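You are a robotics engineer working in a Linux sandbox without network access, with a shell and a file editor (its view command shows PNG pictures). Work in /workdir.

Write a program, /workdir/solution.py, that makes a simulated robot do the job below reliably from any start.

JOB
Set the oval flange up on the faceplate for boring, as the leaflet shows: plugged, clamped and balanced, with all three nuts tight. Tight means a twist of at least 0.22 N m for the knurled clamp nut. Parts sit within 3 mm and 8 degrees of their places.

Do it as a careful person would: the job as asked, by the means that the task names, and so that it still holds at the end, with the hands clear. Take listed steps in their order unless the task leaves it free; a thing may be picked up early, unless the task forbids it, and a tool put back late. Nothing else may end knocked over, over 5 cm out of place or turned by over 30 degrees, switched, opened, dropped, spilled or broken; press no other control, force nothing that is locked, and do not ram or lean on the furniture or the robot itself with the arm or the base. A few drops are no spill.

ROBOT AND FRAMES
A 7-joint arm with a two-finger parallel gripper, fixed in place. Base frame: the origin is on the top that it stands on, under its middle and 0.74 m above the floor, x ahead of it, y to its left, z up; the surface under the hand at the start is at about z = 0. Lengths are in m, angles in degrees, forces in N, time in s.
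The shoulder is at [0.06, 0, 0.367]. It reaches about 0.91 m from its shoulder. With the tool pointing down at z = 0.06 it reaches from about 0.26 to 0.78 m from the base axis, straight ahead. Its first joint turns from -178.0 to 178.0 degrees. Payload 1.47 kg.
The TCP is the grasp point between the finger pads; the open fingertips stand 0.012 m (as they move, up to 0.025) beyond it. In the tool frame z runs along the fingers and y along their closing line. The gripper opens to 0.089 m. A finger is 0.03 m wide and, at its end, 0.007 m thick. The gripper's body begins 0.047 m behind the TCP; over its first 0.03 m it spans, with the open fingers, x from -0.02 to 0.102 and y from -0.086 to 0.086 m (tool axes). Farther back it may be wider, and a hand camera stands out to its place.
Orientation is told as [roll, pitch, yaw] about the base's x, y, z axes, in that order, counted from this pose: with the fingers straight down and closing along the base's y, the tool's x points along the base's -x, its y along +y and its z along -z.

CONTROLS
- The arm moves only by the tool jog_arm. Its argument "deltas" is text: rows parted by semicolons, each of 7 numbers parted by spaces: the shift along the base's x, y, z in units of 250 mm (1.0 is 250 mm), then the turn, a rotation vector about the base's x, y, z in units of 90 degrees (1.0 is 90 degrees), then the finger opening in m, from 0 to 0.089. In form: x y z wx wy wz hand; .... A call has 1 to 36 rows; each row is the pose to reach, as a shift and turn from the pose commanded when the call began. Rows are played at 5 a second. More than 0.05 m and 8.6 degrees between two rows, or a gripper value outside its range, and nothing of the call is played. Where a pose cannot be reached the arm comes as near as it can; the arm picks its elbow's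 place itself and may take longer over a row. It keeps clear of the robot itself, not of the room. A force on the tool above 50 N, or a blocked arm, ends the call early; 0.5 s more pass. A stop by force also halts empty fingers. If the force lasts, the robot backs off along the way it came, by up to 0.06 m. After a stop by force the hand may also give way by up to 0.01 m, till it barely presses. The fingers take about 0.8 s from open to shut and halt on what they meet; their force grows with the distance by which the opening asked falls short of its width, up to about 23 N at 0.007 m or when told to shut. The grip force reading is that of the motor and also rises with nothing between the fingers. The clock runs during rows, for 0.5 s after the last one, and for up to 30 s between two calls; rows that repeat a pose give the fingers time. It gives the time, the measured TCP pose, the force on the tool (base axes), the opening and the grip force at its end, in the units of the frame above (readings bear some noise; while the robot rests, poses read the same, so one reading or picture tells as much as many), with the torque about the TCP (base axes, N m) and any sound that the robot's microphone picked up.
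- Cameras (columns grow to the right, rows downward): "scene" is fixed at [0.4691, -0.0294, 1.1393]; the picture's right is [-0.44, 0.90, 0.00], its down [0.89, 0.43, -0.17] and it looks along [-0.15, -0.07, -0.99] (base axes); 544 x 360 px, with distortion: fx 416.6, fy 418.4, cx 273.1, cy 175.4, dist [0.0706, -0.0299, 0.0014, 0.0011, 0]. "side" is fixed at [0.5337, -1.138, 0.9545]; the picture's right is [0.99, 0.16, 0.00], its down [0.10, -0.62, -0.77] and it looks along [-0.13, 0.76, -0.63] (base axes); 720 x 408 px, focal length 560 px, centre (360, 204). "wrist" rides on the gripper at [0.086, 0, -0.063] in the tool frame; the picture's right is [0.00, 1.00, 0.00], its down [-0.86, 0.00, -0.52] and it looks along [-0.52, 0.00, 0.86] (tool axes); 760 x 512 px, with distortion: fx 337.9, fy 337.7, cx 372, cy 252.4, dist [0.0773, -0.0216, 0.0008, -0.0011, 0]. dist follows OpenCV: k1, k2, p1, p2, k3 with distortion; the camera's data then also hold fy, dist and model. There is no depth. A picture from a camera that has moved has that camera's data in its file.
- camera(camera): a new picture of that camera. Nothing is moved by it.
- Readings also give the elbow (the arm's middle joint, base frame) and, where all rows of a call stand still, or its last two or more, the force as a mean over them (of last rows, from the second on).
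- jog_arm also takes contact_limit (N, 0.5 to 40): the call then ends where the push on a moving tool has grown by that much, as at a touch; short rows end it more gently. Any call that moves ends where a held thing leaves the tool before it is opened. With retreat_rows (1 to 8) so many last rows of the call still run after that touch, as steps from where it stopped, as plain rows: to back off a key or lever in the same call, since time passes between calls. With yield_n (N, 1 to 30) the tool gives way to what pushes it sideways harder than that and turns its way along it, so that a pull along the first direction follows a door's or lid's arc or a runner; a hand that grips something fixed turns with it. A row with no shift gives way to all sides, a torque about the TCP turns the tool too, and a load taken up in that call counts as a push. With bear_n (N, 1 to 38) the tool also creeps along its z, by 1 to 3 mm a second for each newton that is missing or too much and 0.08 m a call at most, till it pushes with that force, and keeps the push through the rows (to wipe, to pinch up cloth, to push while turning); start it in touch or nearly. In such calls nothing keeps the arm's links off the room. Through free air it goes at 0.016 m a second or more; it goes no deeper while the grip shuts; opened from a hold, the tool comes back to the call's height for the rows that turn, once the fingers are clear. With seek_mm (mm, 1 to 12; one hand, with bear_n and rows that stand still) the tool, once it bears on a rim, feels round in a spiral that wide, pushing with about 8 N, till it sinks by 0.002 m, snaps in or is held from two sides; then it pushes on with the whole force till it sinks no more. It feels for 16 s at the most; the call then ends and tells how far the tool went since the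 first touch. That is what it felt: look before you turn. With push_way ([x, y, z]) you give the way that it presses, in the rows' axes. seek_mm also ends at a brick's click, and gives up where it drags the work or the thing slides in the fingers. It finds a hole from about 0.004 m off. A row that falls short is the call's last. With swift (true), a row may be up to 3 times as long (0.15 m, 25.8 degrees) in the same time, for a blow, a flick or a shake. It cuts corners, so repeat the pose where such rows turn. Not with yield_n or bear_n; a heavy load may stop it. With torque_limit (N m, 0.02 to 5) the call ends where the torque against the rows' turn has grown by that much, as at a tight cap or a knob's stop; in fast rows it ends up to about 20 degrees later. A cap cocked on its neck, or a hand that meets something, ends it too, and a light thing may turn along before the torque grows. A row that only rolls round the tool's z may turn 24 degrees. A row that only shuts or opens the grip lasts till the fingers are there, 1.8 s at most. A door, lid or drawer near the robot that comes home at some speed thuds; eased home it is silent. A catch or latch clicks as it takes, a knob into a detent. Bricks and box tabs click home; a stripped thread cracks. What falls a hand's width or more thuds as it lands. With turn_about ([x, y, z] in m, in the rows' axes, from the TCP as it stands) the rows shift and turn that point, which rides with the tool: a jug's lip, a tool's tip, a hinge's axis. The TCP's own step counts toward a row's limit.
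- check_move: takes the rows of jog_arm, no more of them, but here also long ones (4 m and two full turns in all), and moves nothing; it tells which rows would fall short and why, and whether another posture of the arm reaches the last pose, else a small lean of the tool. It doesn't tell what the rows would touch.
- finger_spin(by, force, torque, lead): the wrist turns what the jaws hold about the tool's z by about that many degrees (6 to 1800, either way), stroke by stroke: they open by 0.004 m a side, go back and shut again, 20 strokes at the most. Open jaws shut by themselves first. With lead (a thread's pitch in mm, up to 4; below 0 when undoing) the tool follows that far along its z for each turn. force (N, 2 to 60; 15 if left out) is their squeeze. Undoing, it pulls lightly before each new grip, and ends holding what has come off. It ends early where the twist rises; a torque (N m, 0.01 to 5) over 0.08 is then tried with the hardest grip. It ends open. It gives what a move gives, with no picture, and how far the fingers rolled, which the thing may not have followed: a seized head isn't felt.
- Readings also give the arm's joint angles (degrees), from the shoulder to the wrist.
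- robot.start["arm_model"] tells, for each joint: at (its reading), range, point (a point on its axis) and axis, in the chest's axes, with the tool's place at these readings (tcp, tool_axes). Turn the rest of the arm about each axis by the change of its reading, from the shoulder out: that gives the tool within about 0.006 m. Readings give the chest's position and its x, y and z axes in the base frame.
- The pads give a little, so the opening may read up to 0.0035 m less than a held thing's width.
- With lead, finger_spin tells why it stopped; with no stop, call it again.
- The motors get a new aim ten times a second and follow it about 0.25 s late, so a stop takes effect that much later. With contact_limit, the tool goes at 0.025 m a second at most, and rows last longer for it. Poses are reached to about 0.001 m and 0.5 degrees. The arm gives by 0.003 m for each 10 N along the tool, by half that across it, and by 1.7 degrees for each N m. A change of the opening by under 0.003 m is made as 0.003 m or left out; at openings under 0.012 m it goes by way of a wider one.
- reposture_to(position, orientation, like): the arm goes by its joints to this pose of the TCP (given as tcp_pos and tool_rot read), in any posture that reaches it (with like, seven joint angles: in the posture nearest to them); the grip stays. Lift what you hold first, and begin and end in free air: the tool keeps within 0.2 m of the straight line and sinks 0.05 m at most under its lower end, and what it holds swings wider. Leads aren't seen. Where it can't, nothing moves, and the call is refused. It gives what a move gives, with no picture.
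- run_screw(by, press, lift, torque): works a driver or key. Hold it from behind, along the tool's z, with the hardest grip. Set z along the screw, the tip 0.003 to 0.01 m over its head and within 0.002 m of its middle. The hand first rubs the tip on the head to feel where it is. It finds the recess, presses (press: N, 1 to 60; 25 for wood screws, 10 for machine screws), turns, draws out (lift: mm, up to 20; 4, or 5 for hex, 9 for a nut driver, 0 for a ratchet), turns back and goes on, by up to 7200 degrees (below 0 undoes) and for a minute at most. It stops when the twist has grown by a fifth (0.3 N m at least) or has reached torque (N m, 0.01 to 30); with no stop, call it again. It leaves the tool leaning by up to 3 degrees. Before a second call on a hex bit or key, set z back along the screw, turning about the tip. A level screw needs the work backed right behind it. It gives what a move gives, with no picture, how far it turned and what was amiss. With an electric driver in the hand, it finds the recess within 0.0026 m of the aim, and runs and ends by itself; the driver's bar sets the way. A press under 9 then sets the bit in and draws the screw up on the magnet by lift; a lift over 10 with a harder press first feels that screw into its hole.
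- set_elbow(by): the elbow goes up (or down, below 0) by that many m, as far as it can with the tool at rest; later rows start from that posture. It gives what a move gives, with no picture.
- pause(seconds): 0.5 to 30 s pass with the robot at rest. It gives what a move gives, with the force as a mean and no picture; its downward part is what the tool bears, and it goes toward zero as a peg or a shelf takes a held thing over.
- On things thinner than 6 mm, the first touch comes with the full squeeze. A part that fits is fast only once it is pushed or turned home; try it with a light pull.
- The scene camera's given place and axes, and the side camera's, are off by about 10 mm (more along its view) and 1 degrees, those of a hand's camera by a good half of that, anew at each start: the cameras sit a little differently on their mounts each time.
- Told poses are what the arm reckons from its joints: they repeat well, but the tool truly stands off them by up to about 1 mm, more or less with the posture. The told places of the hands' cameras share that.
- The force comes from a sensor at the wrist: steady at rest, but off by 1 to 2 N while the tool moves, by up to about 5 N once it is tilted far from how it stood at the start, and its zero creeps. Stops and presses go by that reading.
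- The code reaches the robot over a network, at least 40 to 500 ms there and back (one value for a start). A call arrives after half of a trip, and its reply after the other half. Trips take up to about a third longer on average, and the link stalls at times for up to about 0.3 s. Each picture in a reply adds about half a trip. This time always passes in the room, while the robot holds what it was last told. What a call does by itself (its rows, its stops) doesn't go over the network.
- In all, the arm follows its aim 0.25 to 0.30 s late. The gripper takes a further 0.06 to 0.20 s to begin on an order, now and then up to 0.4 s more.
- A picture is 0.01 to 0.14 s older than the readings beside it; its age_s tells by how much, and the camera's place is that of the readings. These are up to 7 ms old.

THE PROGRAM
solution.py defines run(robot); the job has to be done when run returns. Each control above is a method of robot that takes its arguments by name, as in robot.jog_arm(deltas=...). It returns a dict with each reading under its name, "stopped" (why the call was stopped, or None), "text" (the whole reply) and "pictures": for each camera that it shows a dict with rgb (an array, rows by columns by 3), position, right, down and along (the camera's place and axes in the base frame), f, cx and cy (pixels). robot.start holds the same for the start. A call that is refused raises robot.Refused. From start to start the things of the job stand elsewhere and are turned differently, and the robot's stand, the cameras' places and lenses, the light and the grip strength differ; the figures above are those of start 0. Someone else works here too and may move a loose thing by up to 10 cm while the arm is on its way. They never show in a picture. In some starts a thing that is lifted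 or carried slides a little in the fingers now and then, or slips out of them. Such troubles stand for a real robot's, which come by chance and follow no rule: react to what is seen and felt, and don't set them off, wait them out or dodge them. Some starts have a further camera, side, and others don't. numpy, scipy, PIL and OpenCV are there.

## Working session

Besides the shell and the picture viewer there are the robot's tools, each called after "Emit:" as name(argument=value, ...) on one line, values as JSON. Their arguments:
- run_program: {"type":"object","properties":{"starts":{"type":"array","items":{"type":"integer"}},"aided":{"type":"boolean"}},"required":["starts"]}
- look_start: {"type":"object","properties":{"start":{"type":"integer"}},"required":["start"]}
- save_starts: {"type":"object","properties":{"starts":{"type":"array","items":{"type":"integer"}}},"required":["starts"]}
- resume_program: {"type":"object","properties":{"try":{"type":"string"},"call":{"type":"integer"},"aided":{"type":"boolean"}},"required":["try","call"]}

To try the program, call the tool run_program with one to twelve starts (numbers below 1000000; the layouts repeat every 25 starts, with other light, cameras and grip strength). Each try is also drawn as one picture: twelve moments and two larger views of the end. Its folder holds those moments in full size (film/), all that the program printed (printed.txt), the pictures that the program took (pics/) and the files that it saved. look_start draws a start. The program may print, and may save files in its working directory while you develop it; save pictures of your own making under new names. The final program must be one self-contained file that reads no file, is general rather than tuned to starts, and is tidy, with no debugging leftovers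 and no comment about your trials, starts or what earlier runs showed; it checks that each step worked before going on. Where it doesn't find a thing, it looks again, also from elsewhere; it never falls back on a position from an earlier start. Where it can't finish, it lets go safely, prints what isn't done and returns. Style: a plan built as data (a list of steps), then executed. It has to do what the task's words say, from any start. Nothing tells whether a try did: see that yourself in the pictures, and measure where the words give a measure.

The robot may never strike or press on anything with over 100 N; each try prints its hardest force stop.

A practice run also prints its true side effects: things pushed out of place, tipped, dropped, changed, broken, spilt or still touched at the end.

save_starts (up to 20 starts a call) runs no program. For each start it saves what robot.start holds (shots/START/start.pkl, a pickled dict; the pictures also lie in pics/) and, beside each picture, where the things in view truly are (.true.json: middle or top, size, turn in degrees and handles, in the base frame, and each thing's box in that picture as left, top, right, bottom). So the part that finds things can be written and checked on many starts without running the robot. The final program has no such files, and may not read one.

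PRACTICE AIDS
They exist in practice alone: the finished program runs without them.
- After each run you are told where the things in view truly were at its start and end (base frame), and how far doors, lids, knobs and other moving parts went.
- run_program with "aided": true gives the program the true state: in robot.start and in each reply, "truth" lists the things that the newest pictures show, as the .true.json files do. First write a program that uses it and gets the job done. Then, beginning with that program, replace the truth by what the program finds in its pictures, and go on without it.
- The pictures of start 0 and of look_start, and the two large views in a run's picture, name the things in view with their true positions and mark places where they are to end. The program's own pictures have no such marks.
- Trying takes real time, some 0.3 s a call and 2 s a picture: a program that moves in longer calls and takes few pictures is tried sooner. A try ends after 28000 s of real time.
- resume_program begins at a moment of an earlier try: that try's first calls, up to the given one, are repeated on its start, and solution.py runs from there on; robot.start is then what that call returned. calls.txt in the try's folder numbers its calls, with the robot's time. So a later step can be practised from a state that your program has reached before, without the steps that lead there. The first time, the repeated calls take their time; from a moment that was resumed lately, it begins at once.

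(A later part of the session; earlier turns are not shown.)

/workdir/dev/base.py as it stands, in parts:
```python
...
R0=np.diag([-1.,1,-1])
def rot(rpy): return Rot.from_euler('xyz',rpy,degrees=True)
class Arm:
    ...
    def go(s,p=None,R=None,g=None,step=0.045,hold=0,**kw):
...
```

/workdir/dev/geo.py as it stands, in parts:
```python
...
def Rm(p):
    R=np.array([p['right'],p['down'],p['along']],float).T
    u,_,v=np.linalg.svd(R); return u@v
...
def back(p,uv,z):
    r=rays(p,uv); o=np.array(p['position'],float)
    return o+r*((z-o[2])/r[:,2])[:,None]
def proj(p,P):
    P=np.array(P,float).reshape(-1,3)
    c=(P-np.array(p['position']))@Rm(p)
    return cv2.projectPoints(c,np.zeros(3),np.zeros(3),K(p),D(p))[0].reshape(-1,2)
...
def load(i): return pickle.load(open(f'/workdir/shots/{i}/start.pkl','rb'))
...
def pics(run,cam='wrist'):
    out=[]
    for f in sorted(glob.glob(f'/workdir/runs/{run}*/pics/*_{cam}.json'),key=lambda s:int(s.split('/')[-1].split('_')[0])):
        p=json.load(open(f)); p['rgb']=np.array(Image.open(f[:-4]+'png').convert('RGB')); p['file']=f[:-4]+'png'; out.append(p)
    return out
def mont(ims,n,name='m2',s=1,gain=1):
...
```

View /workdir/pics/m2.png

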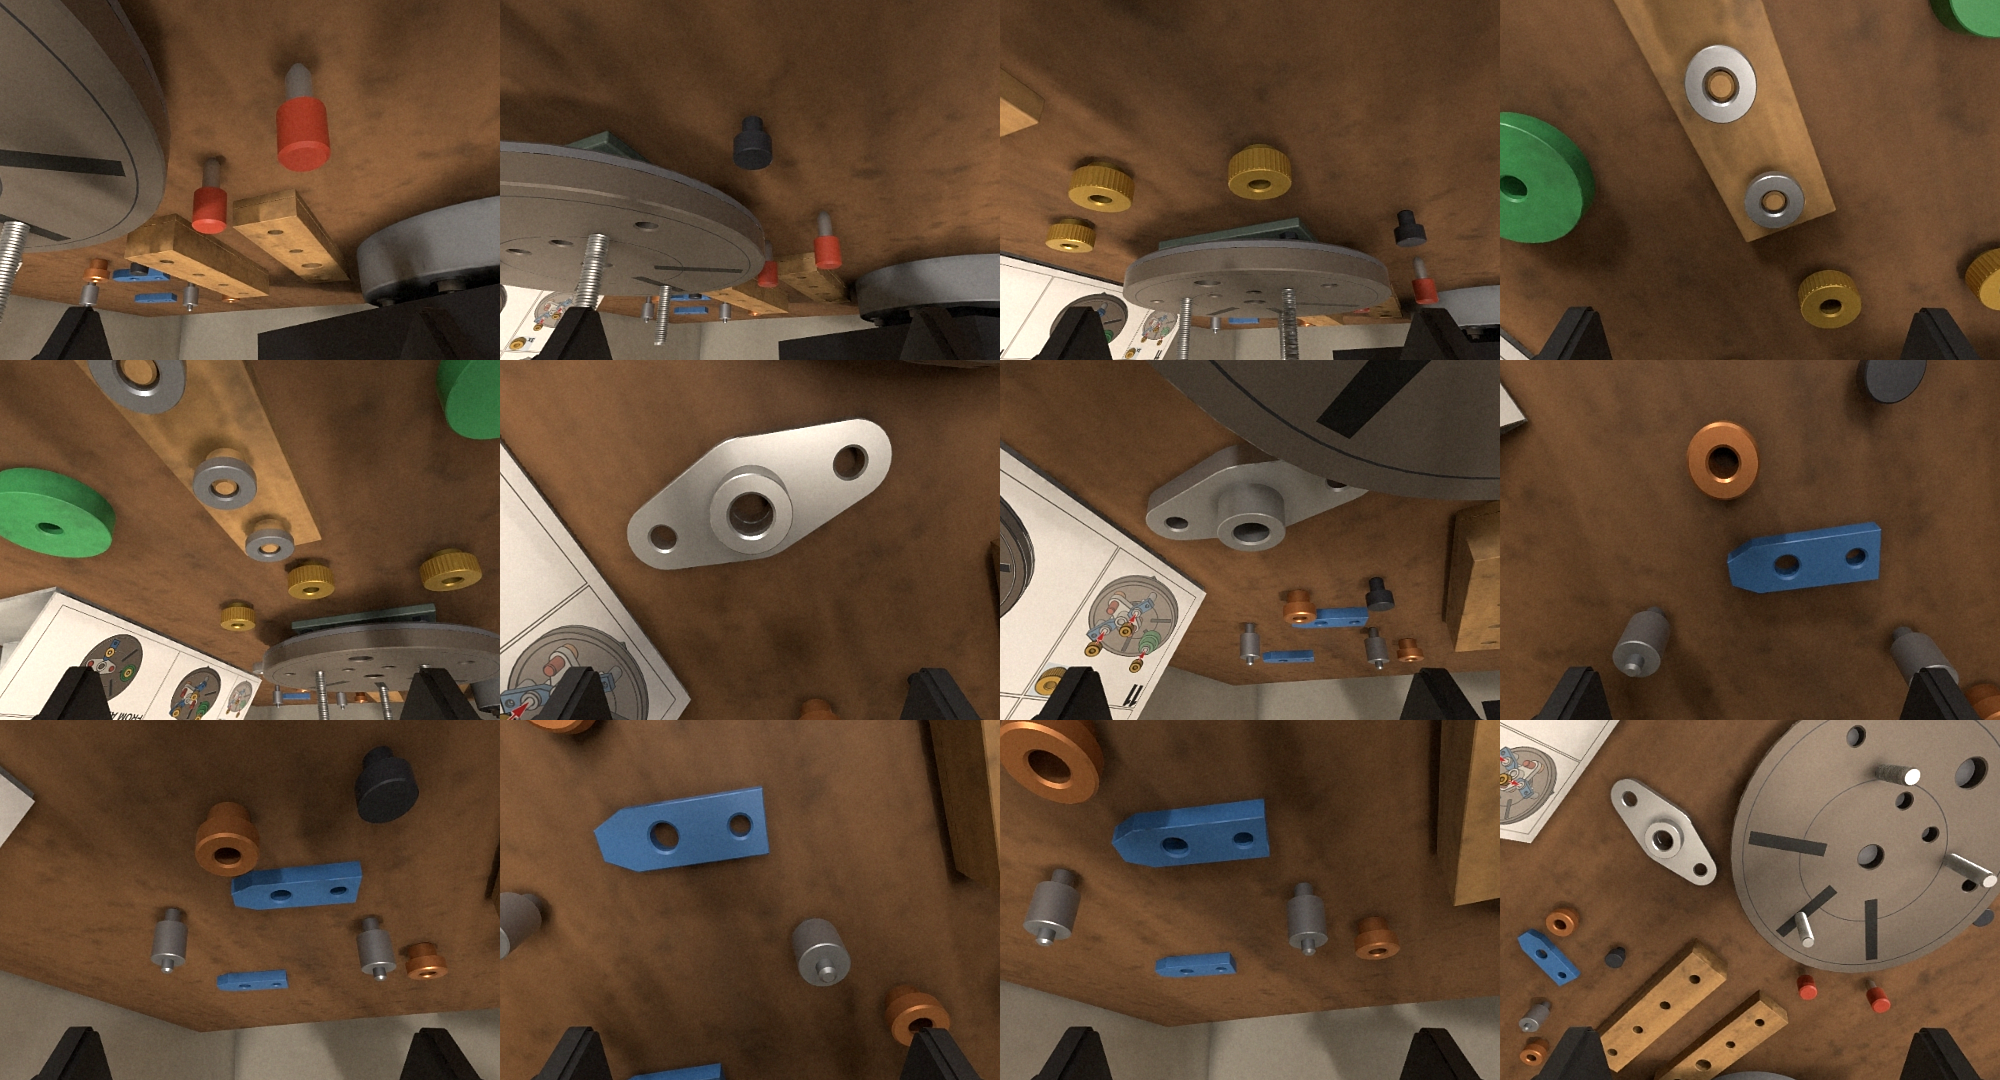

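```bash
cd /workdir; cat >> dev/geo.py <<'EOF'
from scipy.spatial.transform import Rotation as Rot
from scipy.optimize import least_squares
def fix(p,h):
    R=Rm(p); q=dict(p); q['position']=np.array(p['position'])+R@h[:3]
    R=R@Rot.from_rotvec(h[3:]).as_matrix(); q['right'],q['down'],q['along']=R.T; return q
def ortho(p,c,z,half,res,yaw=0):
    n=int(round(half/res)); g=np.arange(-n,n+1)*res; X,Y=np.meshgrid(g,-g); cs,sn=np.cos(yaw),np.sin(yaw)
    uv=proj(p,np.c_[c[0]+cs*X.ravel()-sn*Y.ravel(),c[1]+sn*X.ravel()+cs*Y.ravel(),np.full(X.size,z)]).astype(np.float32).reshape(X.shape+(2,))
    return cv2.remap(p['rgb'],uv,None,cv2.INTER_CUBIC)
EOF
cd dev; cat > cal0.py <<'EOF'
from geo import *
P=pics('004')
# slot corners picked by eye in the montage, refined below
off={1:(0,0),2:(646,0),4:(1292,0),5:(0,435),8:(646,435),10:(1292,435)}
pts={1:{'c':(341,155),'a':(342,103),'b':(384,124),'d':(388,172),'o':(257,215)},
2:{'c':(994,162),'a':(999,96),'b':(1053,125),'d':(1052,184),'o':(892,229)},
4:{'c':(1614,197),'a':(1660,228),'b':(1614,245),'d':(1568,227),'o':(1613,42)},
5:{'c':(321,629),'a':(378,668),'b':(322,697),'d':(266,669),'o':(320,458)},
8:{'c':(953,590),'a':(891,602),'b':(902,543),'d':(963,521),'o':(1041,671)},
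10:{'c':(1617,603),'a':(1577,584),'d':(1661,583),'o':(1616,653)}}
names='cabdo'
def res(x):
    r=[]
    for i,d in pts.items():
        q=fix(P[i],x[:6])
        for n,uv in d.items():
            k=names.index(n); r+=list(proj(q,[*x[7+2*k:9+2*k],x[6]])[0]-(np.array(uv)-off[i]+0.5)/0.85+0.5)
    return r
x=np.r_[np.zeros(6),0.03,np.tile([0.416,-0.1],5)]
s=least_squares(res,x,x_scale=0.001); print(np.round(s.x,4),np.std(s.fun))
h=s.x[:6]; z=s.x[6]; c=s.x[7:9]; o=s.x[15:17]; yaw=np.arctan2(*(o-c)[::-1]); print(np.degrees(yaw),np.hypot(*(o-c)))
pickle.dump((h,z,c,yaw),open('cal0.pkl','wb'))
O=[ortho(fix(P[i],h),c,z,0.125,0.00025,yaw) for i in range(1,10)]
med=np.median(O,axis=0).astype(np.uint8); med=np.clip(med*1.6,0,255).astype(np.uint8)
for k in range(-120,121,20):
    cv2.line(med,(500+4*k,0),(500+4*k,12),(255,255,0),1); cv2.line(med,(0,500+4*k),(12,500+4*k),(255,255,0),1)
mont([med],1)
EOF
python3 cal0.py
```

```text
[-0.0017 -0.0007  0.0012  0.0151 -0.0215  0.0182  0.0451  0.4068 -0.0887
  0.3703 -0.0941  0.3808 -0.0618  0.4139 -0.0519  0.4635 -0.1469] 0.8662935996040084
-45.75379718925515 0.08120588524532237
```

View /workdir/pics/m2.png

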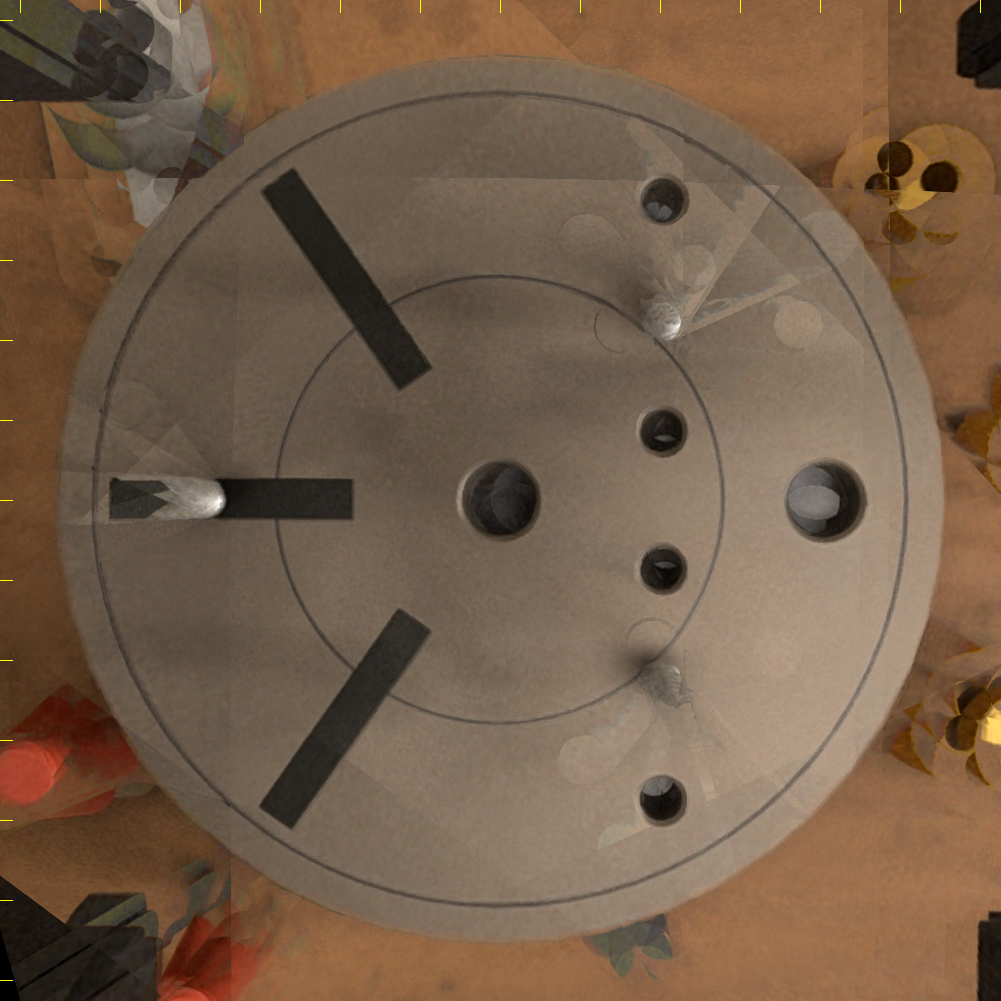

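```bash
cd /workdir/dev; cat > cal1.py <<'EOF'
from geo import *
from scipy.ndimage import map_coordinates, gaussian_filter
P=pics('004'); h,z,c,yaw=pickle.load(open('cal0.pkl','rb'))
def model(g):
    r1,r2,s0,s1,w,ang=g; pts=[];nr=[];kind=[]
    for r in (r1,r2):
        a=np.linspace(0,2*np.pi,90,endpoint=False); u=np.c_[np.cos(a),np.sin(a)]
        pts+=list(u*r); nr+=list(u); kind+=[0]*90
    for a in (np.pi,ang,-ang):
        u=np.array([np.cos(a),np.sin(a)]); v=np.array([-u[1],u[0]])
        for t in np.linspace(.05,.95,16):
            for s in (1,-1): pts.append(u*(s0+t*(s1-s0))+s*v*w); nr.append(s*v); kind.append(1)
        for t in np.linspace(-.6,.6,5):
            pts.append(u*s0+t*w*v); nr.append(-u); kind.append(1)
            pts.append(u*s1+t*w*v); nr.append(u); kind.append(1)
    return np.array(pts),np.array(nr),np.array(kind)
def world(p,x): 
    cs,sn=np.cos(x[3]),np.sin(x[3]); return np.c_[x[0]+cs*p[:,0]-sn*p[:,1],x[1]+sn*p[:,0]+cs*p[:,1],np.full(len(p),x[2])]
x=np.r_[h,c,z,yaw,.056,.1015,.037,.0975,.005,np.radians(125)]
ids=list(range(0,11))+[25]
G={i:gaussian_filter(np.log(P[i]['rgb'].astype(float).mean(2)+10),.7) for i in ids}
for it,w in enumerate((5,3,2,2)):
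    pts,nr,kind=model(x[10:]); M={}
    for i in ids:
        q=fix(P[i],x[:6]); a=proj(q,world(pts,x[6:10])); t=proj(q,world(pts+1e-4*np.c_[-nr[:,1],nr[:,0]],x[6:10]))-a; b=proj(q,world(pts+1e-4*nr,x[6:10]))-a
        n=np.c_[-t[:,1],t[:,0]]; n/=np.linalg.norm(n,axis=1)[:,None]; n*=np.sign((n*b).sum(1))[:,None]
        o=np.arange(-w-2,w+2.01,.25); s=a[:,None]+o[None,:,None]*n[:,None]; v=map_coordinates(G[i],[s[...,1],s[...,0]],order=3,cval=np.nan)
        e=np.where(kind[:,None]==1,np.exp(v[:,10:-6])/np.exp(v).mean(1)[:,None]-np.exp(v[:,6:-10])/np.exp(v).mean(1)[:,None],(v[:,14:-2]+v[:,2:-14])/2-v[:,8:-8]); e=np.nan_to_num(e)
        k=np.clip(e.argmax(1),1,e.shape[1]-2); r=np.arange(len(k)); d=.5*(e[r,k-1]-e[r,k+1])/(e[r,k-1]-2*e[r,k]+e[r,k+1]-1e-9)
        ok=(e[r,k]>np.where(kind,0.1,0.04))&(abs(d)<.6); M[i]=(ok,a+n*(o[8:-8][k]+.25*d)[:,None],n)
    def res(x,each=False):
        pts=model(x[10:])[0]; r=[((proj(fix(P[i],x[:6]),world(pts,x[6:10]))-m)*n).sum(1)[ok] for i,(ok,m,n) in M.items()]
        return r if each else np.concatenate(r)
    s=least_squares(res,x,x_scale=.001,loss='soft_l1',f_scale=.3); x=s.x
    print(np.round(x[:9]*1000,2),np.degrees(x[9]).round(2),np.round(x[10:15]*1000,2),np.degrees(x[15]).round(2))
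print([(len(r),np.median(abs(r)).round(2)) for r in res(x,1)])
# per view plate offsets
for i,(ok,m,n) in M.items():
    pts=model(x[10:])[0]
    s=least_squares(lambda y:((proj(fix(P[i],x[:6]),world(pts,y))-m)*n).sum(1)[ok],x[6:10],x_scale=.001,loss='soft_l1',f_scale=.3)
    print(i,np.round((s.x-x[6:10])*1000,2),np.median(abs(s.fun)).round(2))
pickle.dump(x,open('cal1.pkl','wb'))
EOF
python3 cal1.py; python3 -c "
import json
S={}
for i in range(12):
    for x in json.load(open(f'../shots/{i}/pics/000_scene.true.json'))['things']: S.setdefault(x['name'],set()).add((tuple(x['size']),tuple(x['foot_top_z'])))
print(S)"
```

```text
[ -1.65  -2.35   3.89   8.51 -18.16   3.78 406.83 -88.75  45.48] -45.02 [54.85 99.75 35.86 95.87  5.06] 125.0
[ -1.65  -2.39   3.87   8.29 -18.15   3.56 406.83 -88.74  45.47] -45.01 [54.86 99.76 35.86 95.88  5.06] 125.0
[ -1.64  -2.39   3.88   8.26 -18.17   3.57 406.83 -88.74  45.47] -45.01 [54.86 99.75 35.86 95.87  5.06] 125.0
[ -1.64  -2.39   3.88   8.26 -18.17   3.58 406.83 -88.74  45.47] -45.01 [54.86 99.75 35.86 95.87  5.06] 125.0
[(291, np.float64(0.23)), (275, np.float64(0.55)), (257, np.float64(0.29)), (276, np.float64(0.27)), (267, np.float64(0.13)), (257, np.float64(0.12)), (271, np.float64(0.2)), (268, np.float64(0.24)), (249, np.float64(0.15)), (250, np.float64(0.25)), (258, np.float64(0.15)), (295, np.float64(0.5))]
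0 [-0.01 -0.45  0.78  0.7 ] 0.07
1 [ 0.28 -0.44  0.13  0.4 ] 0.05
2 [-0.18 -0.12 -0.01  0.21] 0.06
3 [-0.2   0.07 -0.   -0.15] 0.06
4 [ 0.03  0.09 -0.07  0.09] 0.07
5 [ 0.01 -0.07 -0.    0.48] 0.06
6 [-0.21  0.12 -0.23 -0.37] 0.07
7 [-0.18 -0.18 -0.04 -0.39] 0.07
8 [-0.05  0.11 -0.    0.13] 0.07
9 [0.15 0.06 0.09 0.43] 0.06
10 [-0.01  0.18  0.16 -0.65] 0.08
25 [ 0.55  0.19  0.15 -0.75] 0.07
{'oval flange': {((0.11, 0.05, 0.028), (0.0, 0.028))}, 'locating bush': {((0.026, 0.026, 0.022), (0.0, 0.022)), ((0.026, 0.026, 0.022), (0.008, 0.03))}, 'rest button': {((0.018, 0.018, 0.022), (0.0, 0.022))}, 'red locating plug': {((0.018, 0.018, 0.042), (0.0, 0.042))}, 'heel post': {((0.02, 0.02, 0.041), (0.0, 0.041)), ((0.02, 0.02, 0.041), (-0.004, 0.024))}, 'blue strap clamp': {((0.024, 0.066, 0.01), (0.0, 0.01))}, 'large balance weight': {((0.056, 0.056, 0.014), (0.0, 0.014))}, 'small balance weight': {((0.042, 0.042, 0.014), (0.0, 0.014))}, 'thick clamp washer': {((0.024, 0.024, 0.005), (0.02, 0.025))}, 'knurled clamp nut': {((0.03, 0.03, 0.018), (0.0, 0.018))}}
```

```bash
cd /workdir/dev; cat > prof.py <<'EOF'
from geo import *
P=pics('004'); x=pickle.load(open('cal1.pkl','rb')); P=[fix(p,x[:6]) for p in P]
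def side(p,c,z0=-0.008,z1=0.052,hw=0.02,res=0.000125):
    d=np.array(c)-p['position'][:2]; d/=np.linalg.norm(d); u=np.array([d[1],-d[0]])
    S,Z=np.meshgrid(np.arange(-hw,hw,res),np.arange(z1,z0,-res))
    uv=proj(p,np.c_[c[0]+S.ravel()*u[0],c[1]+S.ravel()*u[1],Z.ravel()]).astype(np.float32).reshape(S.shape+(2,))
    im=np.clip(cv2.remap(p['rgb'],uv,None,cv2.INTER_CUBIC)*2.0,0,255).astype(np.uint8)
    for s in np.arange(-hw,hw,.005):
        for z in np.arange(np.ceil(z0/.005)*.005,z1,.005):
            cv2.circle(im,(int(round((s+hw)/res)),int(round((z1-z)/res))),1,(0,255,255) if abs(s)<1e-6 or abs(z*100-round(z*100))<1e-3 else (255,255,0),-1)
        
    for z in np.arange(np.ceil(z0/.01)*.01,z1,.01): cv2.putText(im,'%d'%round(z*1000),(2,int((z1-z)/res)),0,.45,(255,255,255))
    return im
def pl(a,b): 
    t=x[9]; return (x[6]+a*np.cos(t)-b*np.sin(t),x[7]+a*np.sin(t)+b*np.cos(t))
ims=[side(P[12],(.254,-.125)),side(P[14],(.342,-.206)),side(P[22],(.336,.187)),side(P[24],(.346,.274)),side(P[16],back(P[16],(390,222),.018)[0][:2]),
side(P[18],(.585,-.246)),side(P[20],(.416,.078)),side(P[10],pl(-.072,0),.04,.11),side(P[10],pl(.04,.045),.04,.11),side(P[14],pl(.04,-.045),.04,.11)]
mont(ims,5)
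def top(p,c,z,half,yaw,res=.000125):
    im=np.clip(ortho(p,c,z,half,res,yaw)*1.7,0,255).astype(np.uint8); n=im.shape[0]//2
    for a in range(-n//40*40,n,40):
        for b in range(-n//40*40,n,40): cv2.circle(im,(n+a,n+b),1,(0,255,255) if a==0 or b==0 else (255,0,0),-1)
    return im
a=top(P[19],(.416,.078),.012,.06,np.radians(-138))[240:720]; b=top(P[23],(.289,.219),.010,.04,np.radians(28))[80:560]
c=[top(P[17],(.619,-.28),.025,.02,0),top(P[21],(.336,.187),.022,.02,0),top(P[15],back(P[16],(390,222),.018)[0][:2],.018,.02,0),top(P[1],(.545,-.341),.014,.02,0),top(P[23],(.346,.274),.034,.02,0)]
mont([np.vstack([np.hstack([a,b]),np.hstack(c)[:,:1602]])],1,'m')
EOF
python3 prof.py
```

```text
(no output)
```

View /workdir/pics/m2.png

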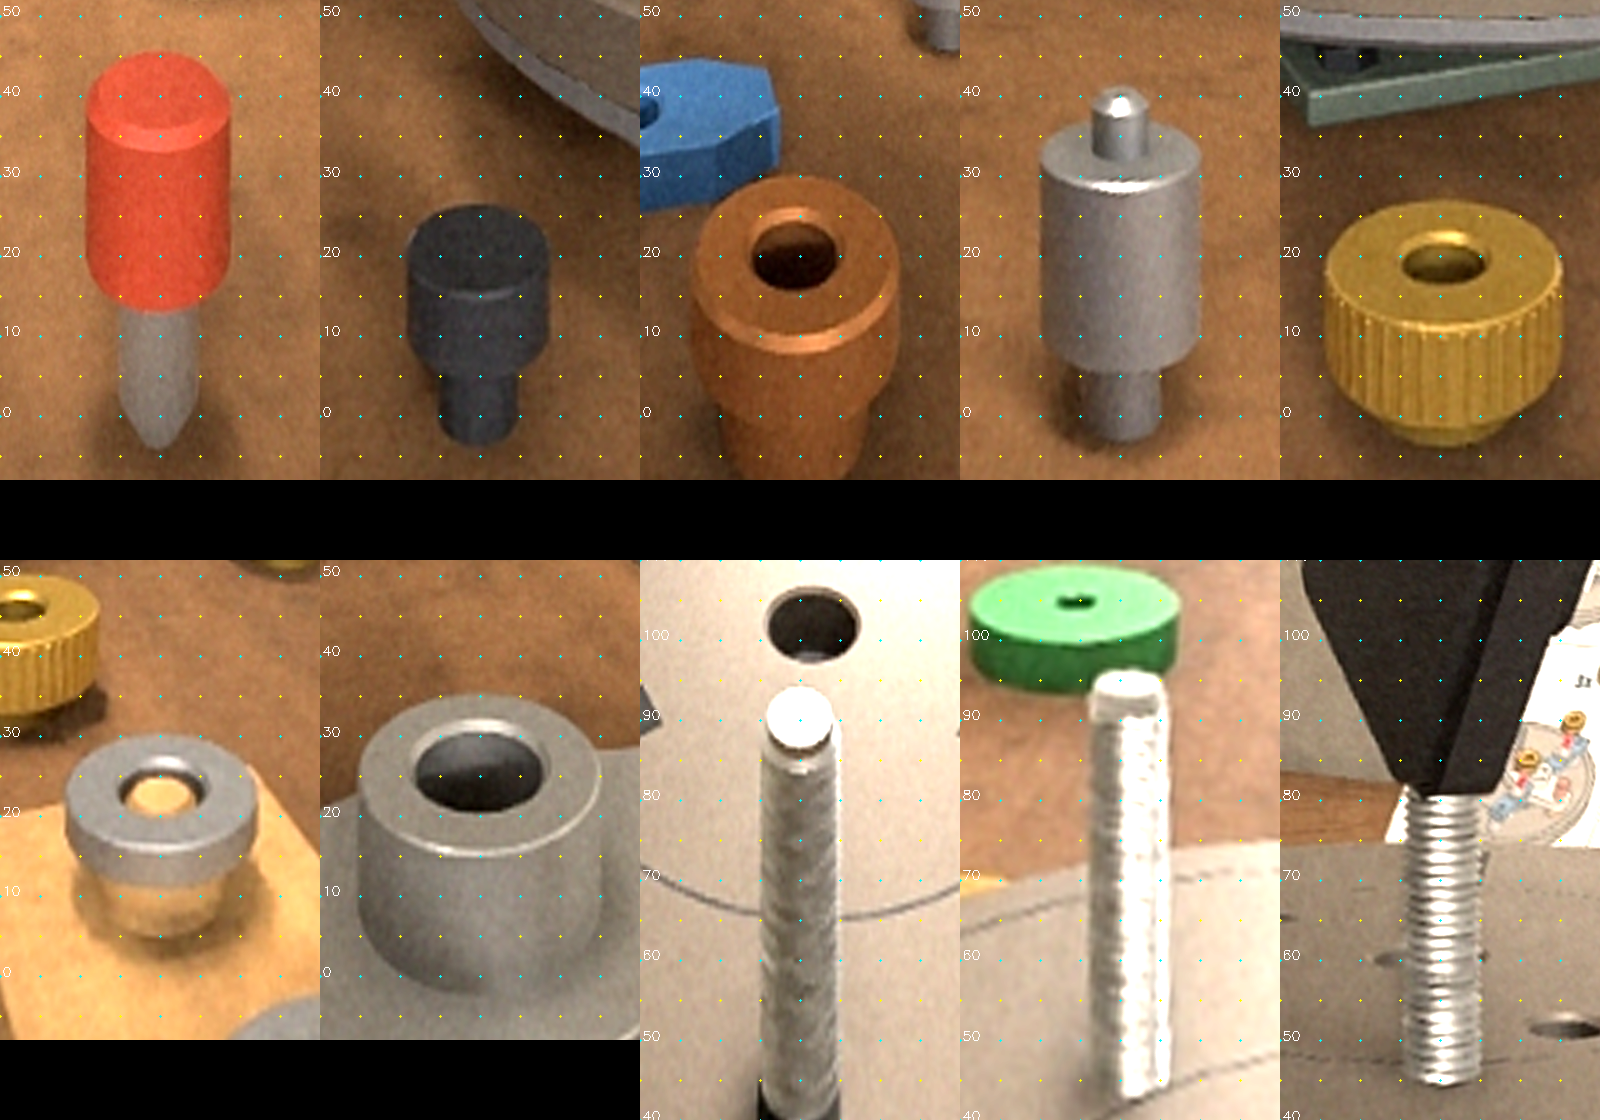

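View /workdir/pics/m.png

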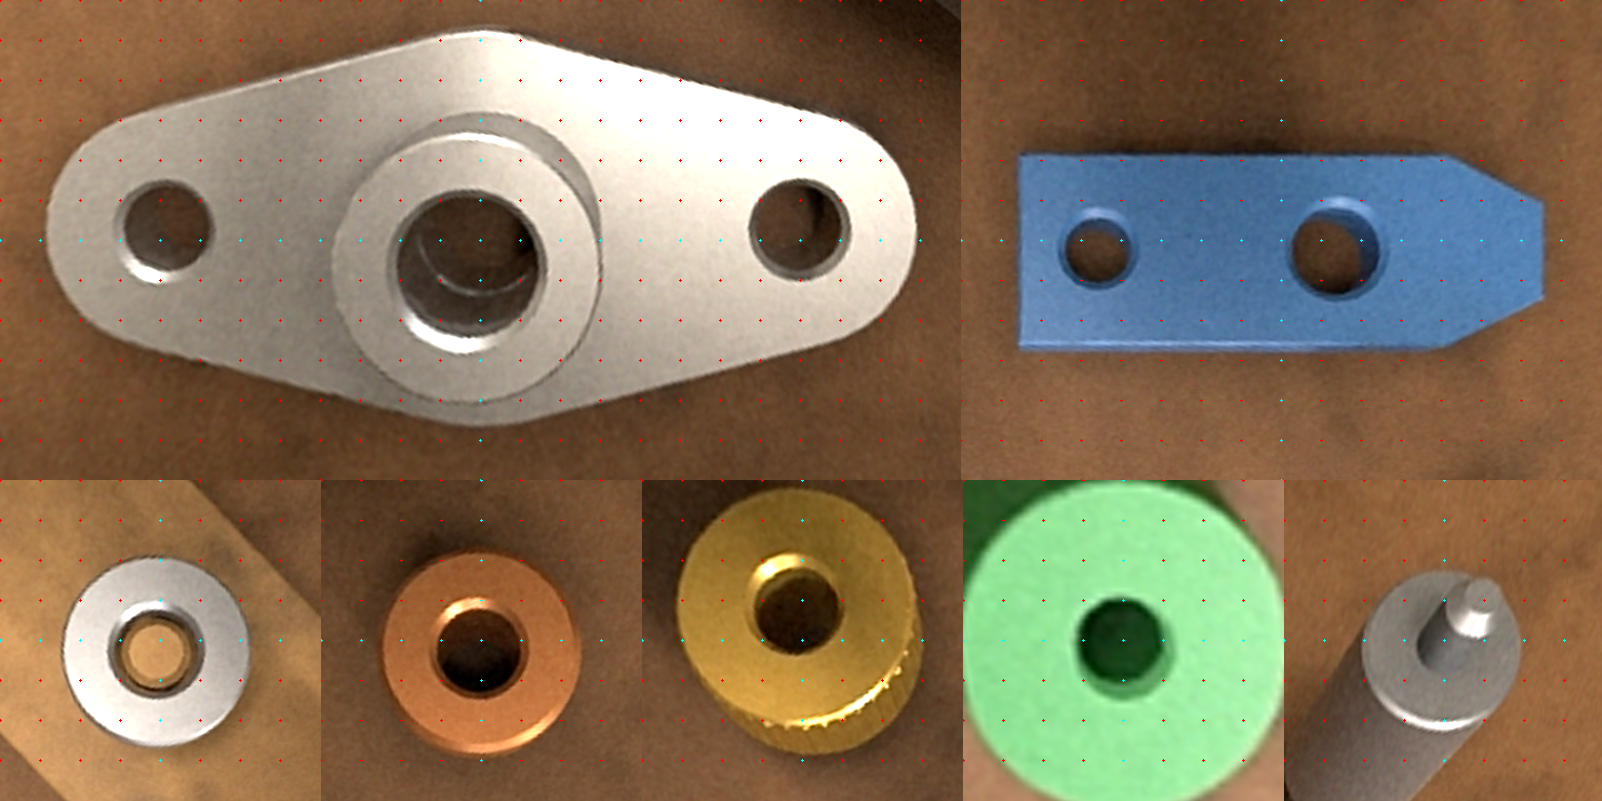

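Emit:
save_starts(starts=[25,26,27,28,29,30,31,32,33,34,35,36,50,51,52,53,54,55,56,57])

```text
shots/25: start.pkl, pics/000_scene.true.json, pics/000_wrist.true.json, pics/000_side.true.json
shots/26: start.pkl, pics/000_scene.true.json, pics/000_wrist.true.json, pics/000_side.true.json
shots/27: start.pkl, pics/000_scene.true.json, pics/000_wrist.true.json, pics/000_side.true.json
shots/28: start.pkl, pics/000_scene.true.json, pics/000_wrist.true.json, pics/000_side.true.json
shots/29: start.pkl, pics/000_scene.true.json, pics/000_wrist.true.json, pics/000_side.true.json
shots/30: start.pkl, pics/000_scene.true.json, pics/000_wrist.true.json, pics/000_side.true.json
shots/31: start.pkl, pics/000_scene.true.json, pics/000_wrist.true.json, pics/000_side.true.json
shots/32: start.pkl, pics/000_scene.true.json, pics/000_wrist.true.json, pics/000_side.true.json
shots/33: start.pkl, pics/000_scene.true.json, pics/000_wrist.true.json, pics/000_side.true.json
shots/34: start.pkl, pics/000_scene.true.json, pics/000_wrist.true.json, pics/000_side.true.json
shots/35: start.pkl, pics/000_scene.true.json, pics/000_wrist.true.json, pics/000_side.true.json
shots/36: start.pkl, pics/000_scene.true.json, pics/000_wrist.true.json, pics/000_side.true.json
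shots/50: start.pkl, pics/000_scene.true.json, pics/000_wrist.true.json, pics/000_side.true.json
shots/51: start.pkl, pics/000_scene.true.json, pics/000_wrist.true.json, pics/000_side.true.json
shots/52: start.pkl, pics/000_scene.true.json, pics/000_wrist.true.json, pics/000_side.true.json
shots/53: start.pkl, pics/000_scene.true.json, pics/000_wrist.true.json, pics/000_side.true.json
shots/54: start.pkl, pics/000_scene.true.json, pics/000_wrist.true.json, pics/000_side.true.json
shots/55: start.pkl, pics/000_scene.true.json, pics/000_wrist.true.json, pics/000_side.true.json
shots/56: start.pkl, pics/000_scene.true.json, pics/000_wrist.true.json, pics/000_side.true.json
shots/57: start.pkl, pics/000_scene.true.json, pics/000_wrist.true.json, pics/000_side.true.json
```

```bash
cd /workdir/dev; cat > col.py <<'EOF'
from geo import *
import os
import matplotlib; matplotlib.use('Agg'); import matplotlib.pyplot as plt
EOF
python3 col.py 2>&1 | tail -1; pip list 2>/dev/null | head -30
cat > col.py <<'EOF'
from geo import *
import os
ids=sorted(int(i) for i in os.listdir('../shots'))
crops={}
for i in ids:
    d=load(i); p=d['pictures']['wrist']; t=json.load(open(f'../shots/{i}/pics/000_wrist.true.json'))['things']
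    for x in t:
        if 'box' in x:
            l,tp,r,b=x['box']
            if l<0 or tp<0 or r>759 or b>330: continue
            s=int(max(r-l,b-tp)*1.5)
            crops.setdefault(x['name'],[]).append(cv2.resize(cv2.getRectSubPix(p['rgb'],(s,s),((l+r)/2,(tp+b)/2)),(64,64),interpolation=cv2.INTER_CUBIC))
ims=[]
for k,v in crops.items():
    print(k,len(v)); v=v[::max(1,len(v)//26)][:26]; ims+=v+[np.zeros((64,64,3))]*(26-len(v))
ims+=[cv2.resize(load(i)['pictures']['wrist']['rgb'],(64,64),interpolation=cv2.INTER_AREA) for i in ids]
mont(ims,26)
print([ (i,load(i)['pictures']['wrist']['f'],list(load(i)['pictures'])[2:]) for i in ids[12:]])
EOF
python3 col.py
```

```text
ModuleNotFoundError: No module named 'matplotlib'
rest button 33
red locating plug 27
small balance weight 11
locating bush 24
heel post 25
large balance weight 12
thick clamp washer 43
oval flange 22
blue strap clamp 19
[(25, 337.9, ['side']), (26, 337.9, ['side']), (27, 337.9, ['side']), (28, 337.9, ['side']), (29, 337.9, ['side']), (30, 337.9, ['side']), (31, 337.9, ['side']), (32, 337.9, ['side']), (33, 337.9, ['side']), (34, 337.9, ['side']), (35, 337.9, ['side']), (36, 337.9, ['side']), (50, 337.9, ['side']), (51, 337.9, ['side']), (52, 337.9, ['side']), (53, 337.9, ['side']), (54, 337.9, ['side']), (55, 337.9, ['side']), (56, 337.9, ['side']), (57, 337.9, ['side'])]
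```

View /workdir/pics/m2.png

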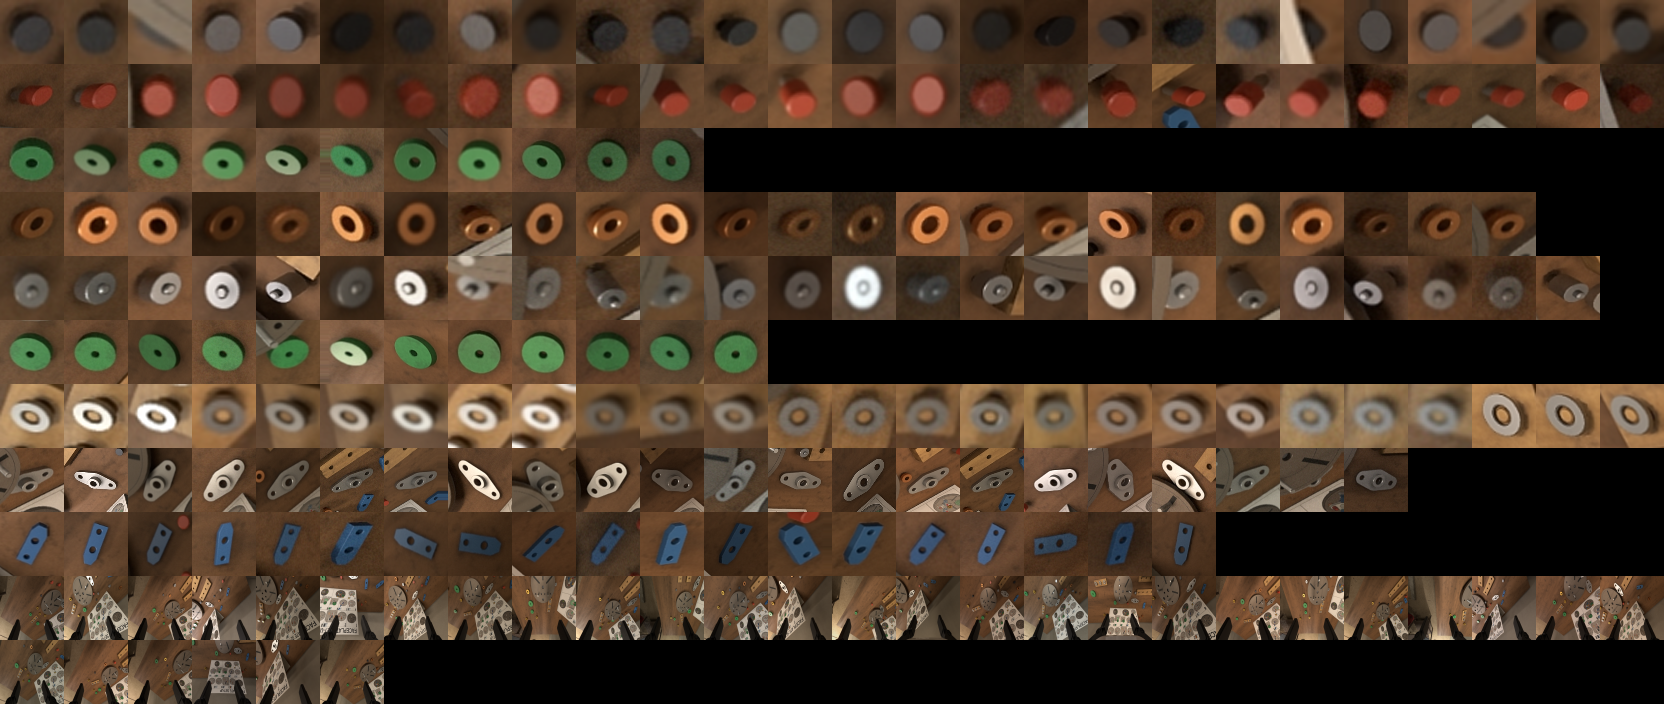

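```bash
cd /workdir; cat dev/base.py > solution.py; cat >> solution.py <<'EOF'
def run(robot):
    a=Arm(robot); np.set_printoptions(suppress=True,precision=2,linewidth=200)
    def rep(tag,r,cam=False):
        e=(np.array(r['tcp_pos'])-a.p)*1000; w=(rot(r['tool_rot'])*a.R.inv()).as_rotvec(degrees=True); s=''
        if cam:
            p=robot.camera(camera='wrist'); c=p['pictures']['wrist']; M=rot(r['tool_rot']).as_matrix()@R0
            s=(M.T@(c['position']-r['tcp_pos'])*1000, (c['position']-a.R.as_matrix()@R0@[.0862,0,-.0625]-a.p)*1000, list(p.keys()) if tag=='go' else '')
        print(tag,r['time_s'],e,w,r['ft_force'],r['grip_width'],r['stopped'],s)
    rep('go',a.go([0.42,-0.36,0.12],rot([0,0,60])),1)
    for k in range(2): rep('pause',robot.pause(seconds=0.5),1)
    for d in ([.3,0,0],[.3,0,0],[0,.3,0],[0,.3,0],[-1,0,0],[0,-1,0],[0,0,-30],[0,0,-30]):
        rep(str(d),a.go(a.p+np.array(d)/1000),1)
    for g in (0.089,0.05,0.03,0.0):
        a.go([0.42,-0.36,0.035],g=g,hold=3)
        r=a.go([0.42,-0.36,0.005],contact_limit=4,step=0.002); print(g,r['tcp_pos'],r['ft_force'],r['grip_width'],r['stopped'],r['time_s'])
        r=robot.pause(seconds=0.5); print(r['tcp_pos'],r['ft_force'])
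        r=a.go(a.p+[0,0,0.01]); rep('up',r)
    print(r['text'])
    a.go([0.42,-0.36,0.035])
    r=a.go([0.42,-0.36,0.005],contact_limit=4); print(r['text'])
    r=a.go(a.p+[0,0,0.02]); rep('up',r)
    for g in (0.089,0.06,0.034,0.0):
        a.go([0.42,-0.36,0.1],g=g,hold=3); robot.camera(camera='wrist')
EOF
```

```text
(no output)
```

Emit:
run_program(starts=[0])

```text
start 0: the program ran to its end; ended at 51 s after 49 calls; force stops 0; side effects: none; picture: runs/006_start0/film.png
truly, at the start (base frame, m): oval flange middle [0.416, 0.078, 0.014], turned -138.0 degrees; locating bush middle [0.159, 0.264, 0.011], turned -63.0 degrees; rest button middle [0.342, -0.206, 0.011], turned 26.0 degrees; red locating plug middle [0.27, -0.052, 0.021], turned -75.0 degrees; heel post middle [0.222, 0.242, 0.021], turned -21.0 degrees; blue strap clamp middle [0.289, 0.219, 0.005], turned 118.0 degrees; locating bush middle [0.336, 0.187, 0.011], turned 144.0 degrees; rest button middle [0.294, 0.144, 0.011], turned 160.0 degrees; red locating plug middle [0.254, -0.125, 0.021], turned 146.0 degrees; heel post middle [0.346, 0.274, 0.021], turned 38.0 degrees; blue strap clamp middle [0.256, 0.371, 0.005], turned 121.0 degrees; large balance weight middle [0.688, -0.21, 0.007], turned -70.0 degrees; small balance weight middle [0.545, -0.341, 0.007], turned 9.0 degrees; thick clamp washer middle [0.585, -0.246, 0.023], turned -46.0 degrees; thick clamp washer middle [0.619, -0.28, 0.023], turned -46.0 degrees; thick clamp washer middle [0.652, -0.315, 0.023], turned -46.0 degrees
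truly, at the end (base frame, m): oval flange middle [0.416, 0.078, 0.014], turned -138.0 degrees; locating bush middle [0.159, 0.264, 0.011], turned -63.0 degrees; rest button middle [0.342, -0.206, 0.011], turned 26.0 degrees; red locating plug middle [0.27, -0.052, 0.021], turned -75.0 degrees; heel post middle [0.222, 0.242, 0.021], turned -21.0 degrees; blue strap clamp middle [0.289, 0.219, 0.005], turned 118.0 degrees; locating bush middle [0.336, 0.187, 0.011], turned 144.0 degrees; rest button middle [0.294, 0.144, 0.011], turned 160.0 degrees; red locating plug middle [0.254, -0.125, 0.021], turned 146.0 degrees; heel post middle [0.346, 0.274, 0.021], turned 38.0 degrees; blue strap clamp middle [0.256, 0.371, 0.005], turned 121.0 degrees; large balance weight middle [0.688, -0.21, 0.007], turned -70.0 degrees; small balance weight middle [0.545, -0.341, 0.007], turned 9.0 degrees; thick clamp washer middle [0.585, -0.246, 0.023], turned -46.0 degrees; thick clamp washer middle [0.619, -0.28, 0.023], turned -46.0 degrees; thick clamp washer middle [0.652, -0.315, 0.023], turned -46.0 degrees
ray([ 0.1 , -0.45,  0.  ]), '')
[0, 0, -30] 14.5 [-0.4 -0.1  0. ] [ 0.09 -0.05  0.  ] [-0.3, 0.2, 0.3] 0.0888 None (array([ 86.28,  -0.57, -62.35]), array([ 0.  , -0.55, -0.3 ]), '')
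0.089 [0.4195, -0.3605, 0.0119] [-0.3, -0.1, 0.4] 0.0888 stopped in row 14: the force on the tool changed by as much as was asked; the commanded pose now lies on the row's line, as far along as the tool got 19.6
[0.4195, -0.3602, 0.0119] [-0.3, 0.0, 0.4]
up 21.7 [ 0.   0.4 -0.3] [0. 0. 0.] [-0.2, 0.0, 0.2] 0.0888 None 
0.05 [0.4202, -0.36, 0.0225] [-0.6, 0.0, 0.8] 0.0501 stopped in row 8: the force on the tool changed by as much as was asked; the commanded pose now lies on the row's line, as far along as the tool got 25.5
[0.4202, -0.3599, 0.0225] [-0.5, -0.2, 0.7]
up 27.5 [-0.5  1.  -0.1] [0. 0. 0.] [-0.6, 0.2, -0.1] 0.0501 None 
0.03 [0.4201, -0.3599, 0.0246] [-0.2, 0.3, 0.8] 0.03 stopped in row 8: the force on the tool changed by as much as was asked; the commanded pose now lies on the row's line, as far along as the tool got 31.2
[0.42, -0.3599, 0.0246] [-0.4, -0.2, 0.5]
up 33.3 [-0.7  0.7 -0.3] [0. 0. 0.] [-0.2, -0.2, -0.1] 0.03 None 
0.0 [0.4205, -0.3599, 0.024] [-0.2, -0.2, 0.5] 0.0 stopped in row 8: the force on the tool changed by as much as was asked; the commanded pose now lies on the row's line, as far along as the tool got 37.3
[0.4204, -0.3598, 0.0239] [-0.1, -0.2, 0.6]
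up 39.4 [-0.9  0.5 -0.1] [0. 0. 0.] [-0.5, 0.0, -0.2] 0.0 None 
time_s: 39.4
tcp_pos: [0.4196, -0.3594, 0.0339]
tool_rot: [0.0, -0.1, 60.0]
ft_force: [-0.5, 0.0, -0.2]
torque: [0.0, -0.09, -0.01]
grip_width: 0.0
gripper_force: 18.6
joint angles: [-49.3, 38.7, 4.0, 117.6, -5.8, 23.8, 79.1]
elbow: [0.2091, -0.168, 0.5629]
joints allow a turn about the tool's z of: [140.0, -290.0]
chest position: [-0.0002, -0.0, 0.3669]
chest axes: [[1.0, 0.0, 0.0], [0.0, 1.0, 0.0], [0.0, 0.0, 1.0]]
time_s: 41.9
tcp_pos: [0.42, -0.3601, 0.0239]
tool_rot: [0.0, -0.1, 60.0]
ft_force: [-0.4, 0.4, 1.1]
torque: [-0.01, 0.0, -0.01]
grip_width: 0.0
gripper_force: 19.4
joint angles: [-48.9, 40.3, 3.5, 117.0, -5.6, 22.9, 78.9]
elbow: [0.213, -0.1711, 0.5569]
joints allow a turn about the tool's z of: [140.0, -290.0]
chest position: [-0.0002, -0.0, 0.3669]
chest axes: [[1.0, 0.0, 0.0], [0.0, 1.0, 0.0], [0.0, 0.0, 1.0]]
stopped in row 1: the force on the tool changed by as much as was asked; the commanded pose now lies on the row's line, as far along as the tool got
up 42.8 [-1.4  0.9 -0.4] [0. 0. 0.] [0.1, 0.2, 0.0] 0.0 None
```

```bash
cd /workdir; head -12 runs/006_start0/printed.txt | sed 's/array//g'; cd dev;  python3 -c "
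from geo import *
P=pics('006')
mont([p['rgb'][150:] for p in P[-4:]],2,gain=3)
"
```

```text
go 2.4 [0.2 0.2 0.1] [ 0.45 -0.03  0.  ] [0.0, -0.3, -0.1] 0.0888 None (([ 86.59,  -0.26, -62.81]), ([ 0.2 , -0.75, -0.2 ]), ['stopped', 'text', 'taken', 'pictures'])
pause 3.8 [-0.1  0.   0.5] [ 0.31 -0.06 -0.1 ] [-0.3, -0.2, 0.1] 0.0888 None (([ 86.35,  -0.32, -62.25]), ([-0.1 , -0.55, -0.2 ]), '')
pause 5.2 [-0.1  0.   0.5] [ 0.31 -0.06 -0.1 ] [-0.2, 0.0, 0.0] 0.0888 None (([ 86.35,  -0.32, -62.25]), ([-0.1 , -0.55, -0.2 ]), '')
[0.3, 0, 0] 6.4 [-0.4  0.   0.5] [ 0.31 -0.06 -0.1 ] [-0.2, 0.0, 0.2] 0.0888 None (([ 86.35,  -0.32, -62.25]), ([-0.4 , -0.55, -0.2 ]), '')
[0.3, 0, 0] 7.5 [-0.7  0.   0.5] [ 0.31 -0.06 -0.1 ] [-0.3, 0.0, 0.1] 0.0888 None (([ 86.35,  -0.32, -62.25]), ([-0.7 , -0.55, -0.2 ]), '')
[0, 0.3, 0] 8.7 [-0.7 -0.3  0.5] [ 0.31 -0.06 -0.1 ] [-0.4, -0.2, 0.3] 0.0888 None (([ 86.35,  -0.32, -62.25]), ([-0.7 , -0.85, -0.2 ]), '')
[0, 0.3, 0] 9.8 [-0.  -0.   0.5] [ 0.31 -0.06 -0.1 ] [-0.3, 0.1, 0.2] 0.0888 None (([ 86.56,  -0.55, -62.16]), ([ 0.1 , -0.85, -0.3 ]), '')
[-1, 0, 0] 10.9 [-0.1 -0.5  0.3] [ 0.31 -0.06 -0.1 ] [-0.3, 0.1, 0.0] 0.0888 None (([ 86.28,  -0.63, -62.45]), ([ 0.2 , -1.15, -0.2 ]), '')
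[0, -1, 0] 12.0 [-0.   0.6  0.3] [ 0.31 -0.06 -0.1 ] [-0.3, 0.1, -0.1] 0.0888 None (([ 86.42,  -0.59, -62.45]), ([ 0.2 , -0.15, -0.2 ]), '')
[0, 0, -30] 13.2 [ 0.4 -0.4  0.6] [ 0.04 -0.14 -0.  ] [0.3, -0.3, -0.5] 0.0888 None (([ 86.28,   0.13, -62.05]), ([ 0.1 , -0.45,  0.  ]), '')
[0, 0, -30] 14.5 [-0.4 -0.1  0. ] [ 0.09 -0.05  0.  ] [-0.3, 0.2, 0.3] 0.0888 None (([ 86.28,  -0.57, -62.35]), ([ 0.  , -0.55, -0.3 ]), '')
0.089 [0.4195, -0.3605, 0.0119] [-0.3, -0.1, 0.4] 0.0888 stopped in row 14: the force on the tool changed by as much as was asked; the commanded pose now lies on the row's line, as far along as the tool got 19.6
```

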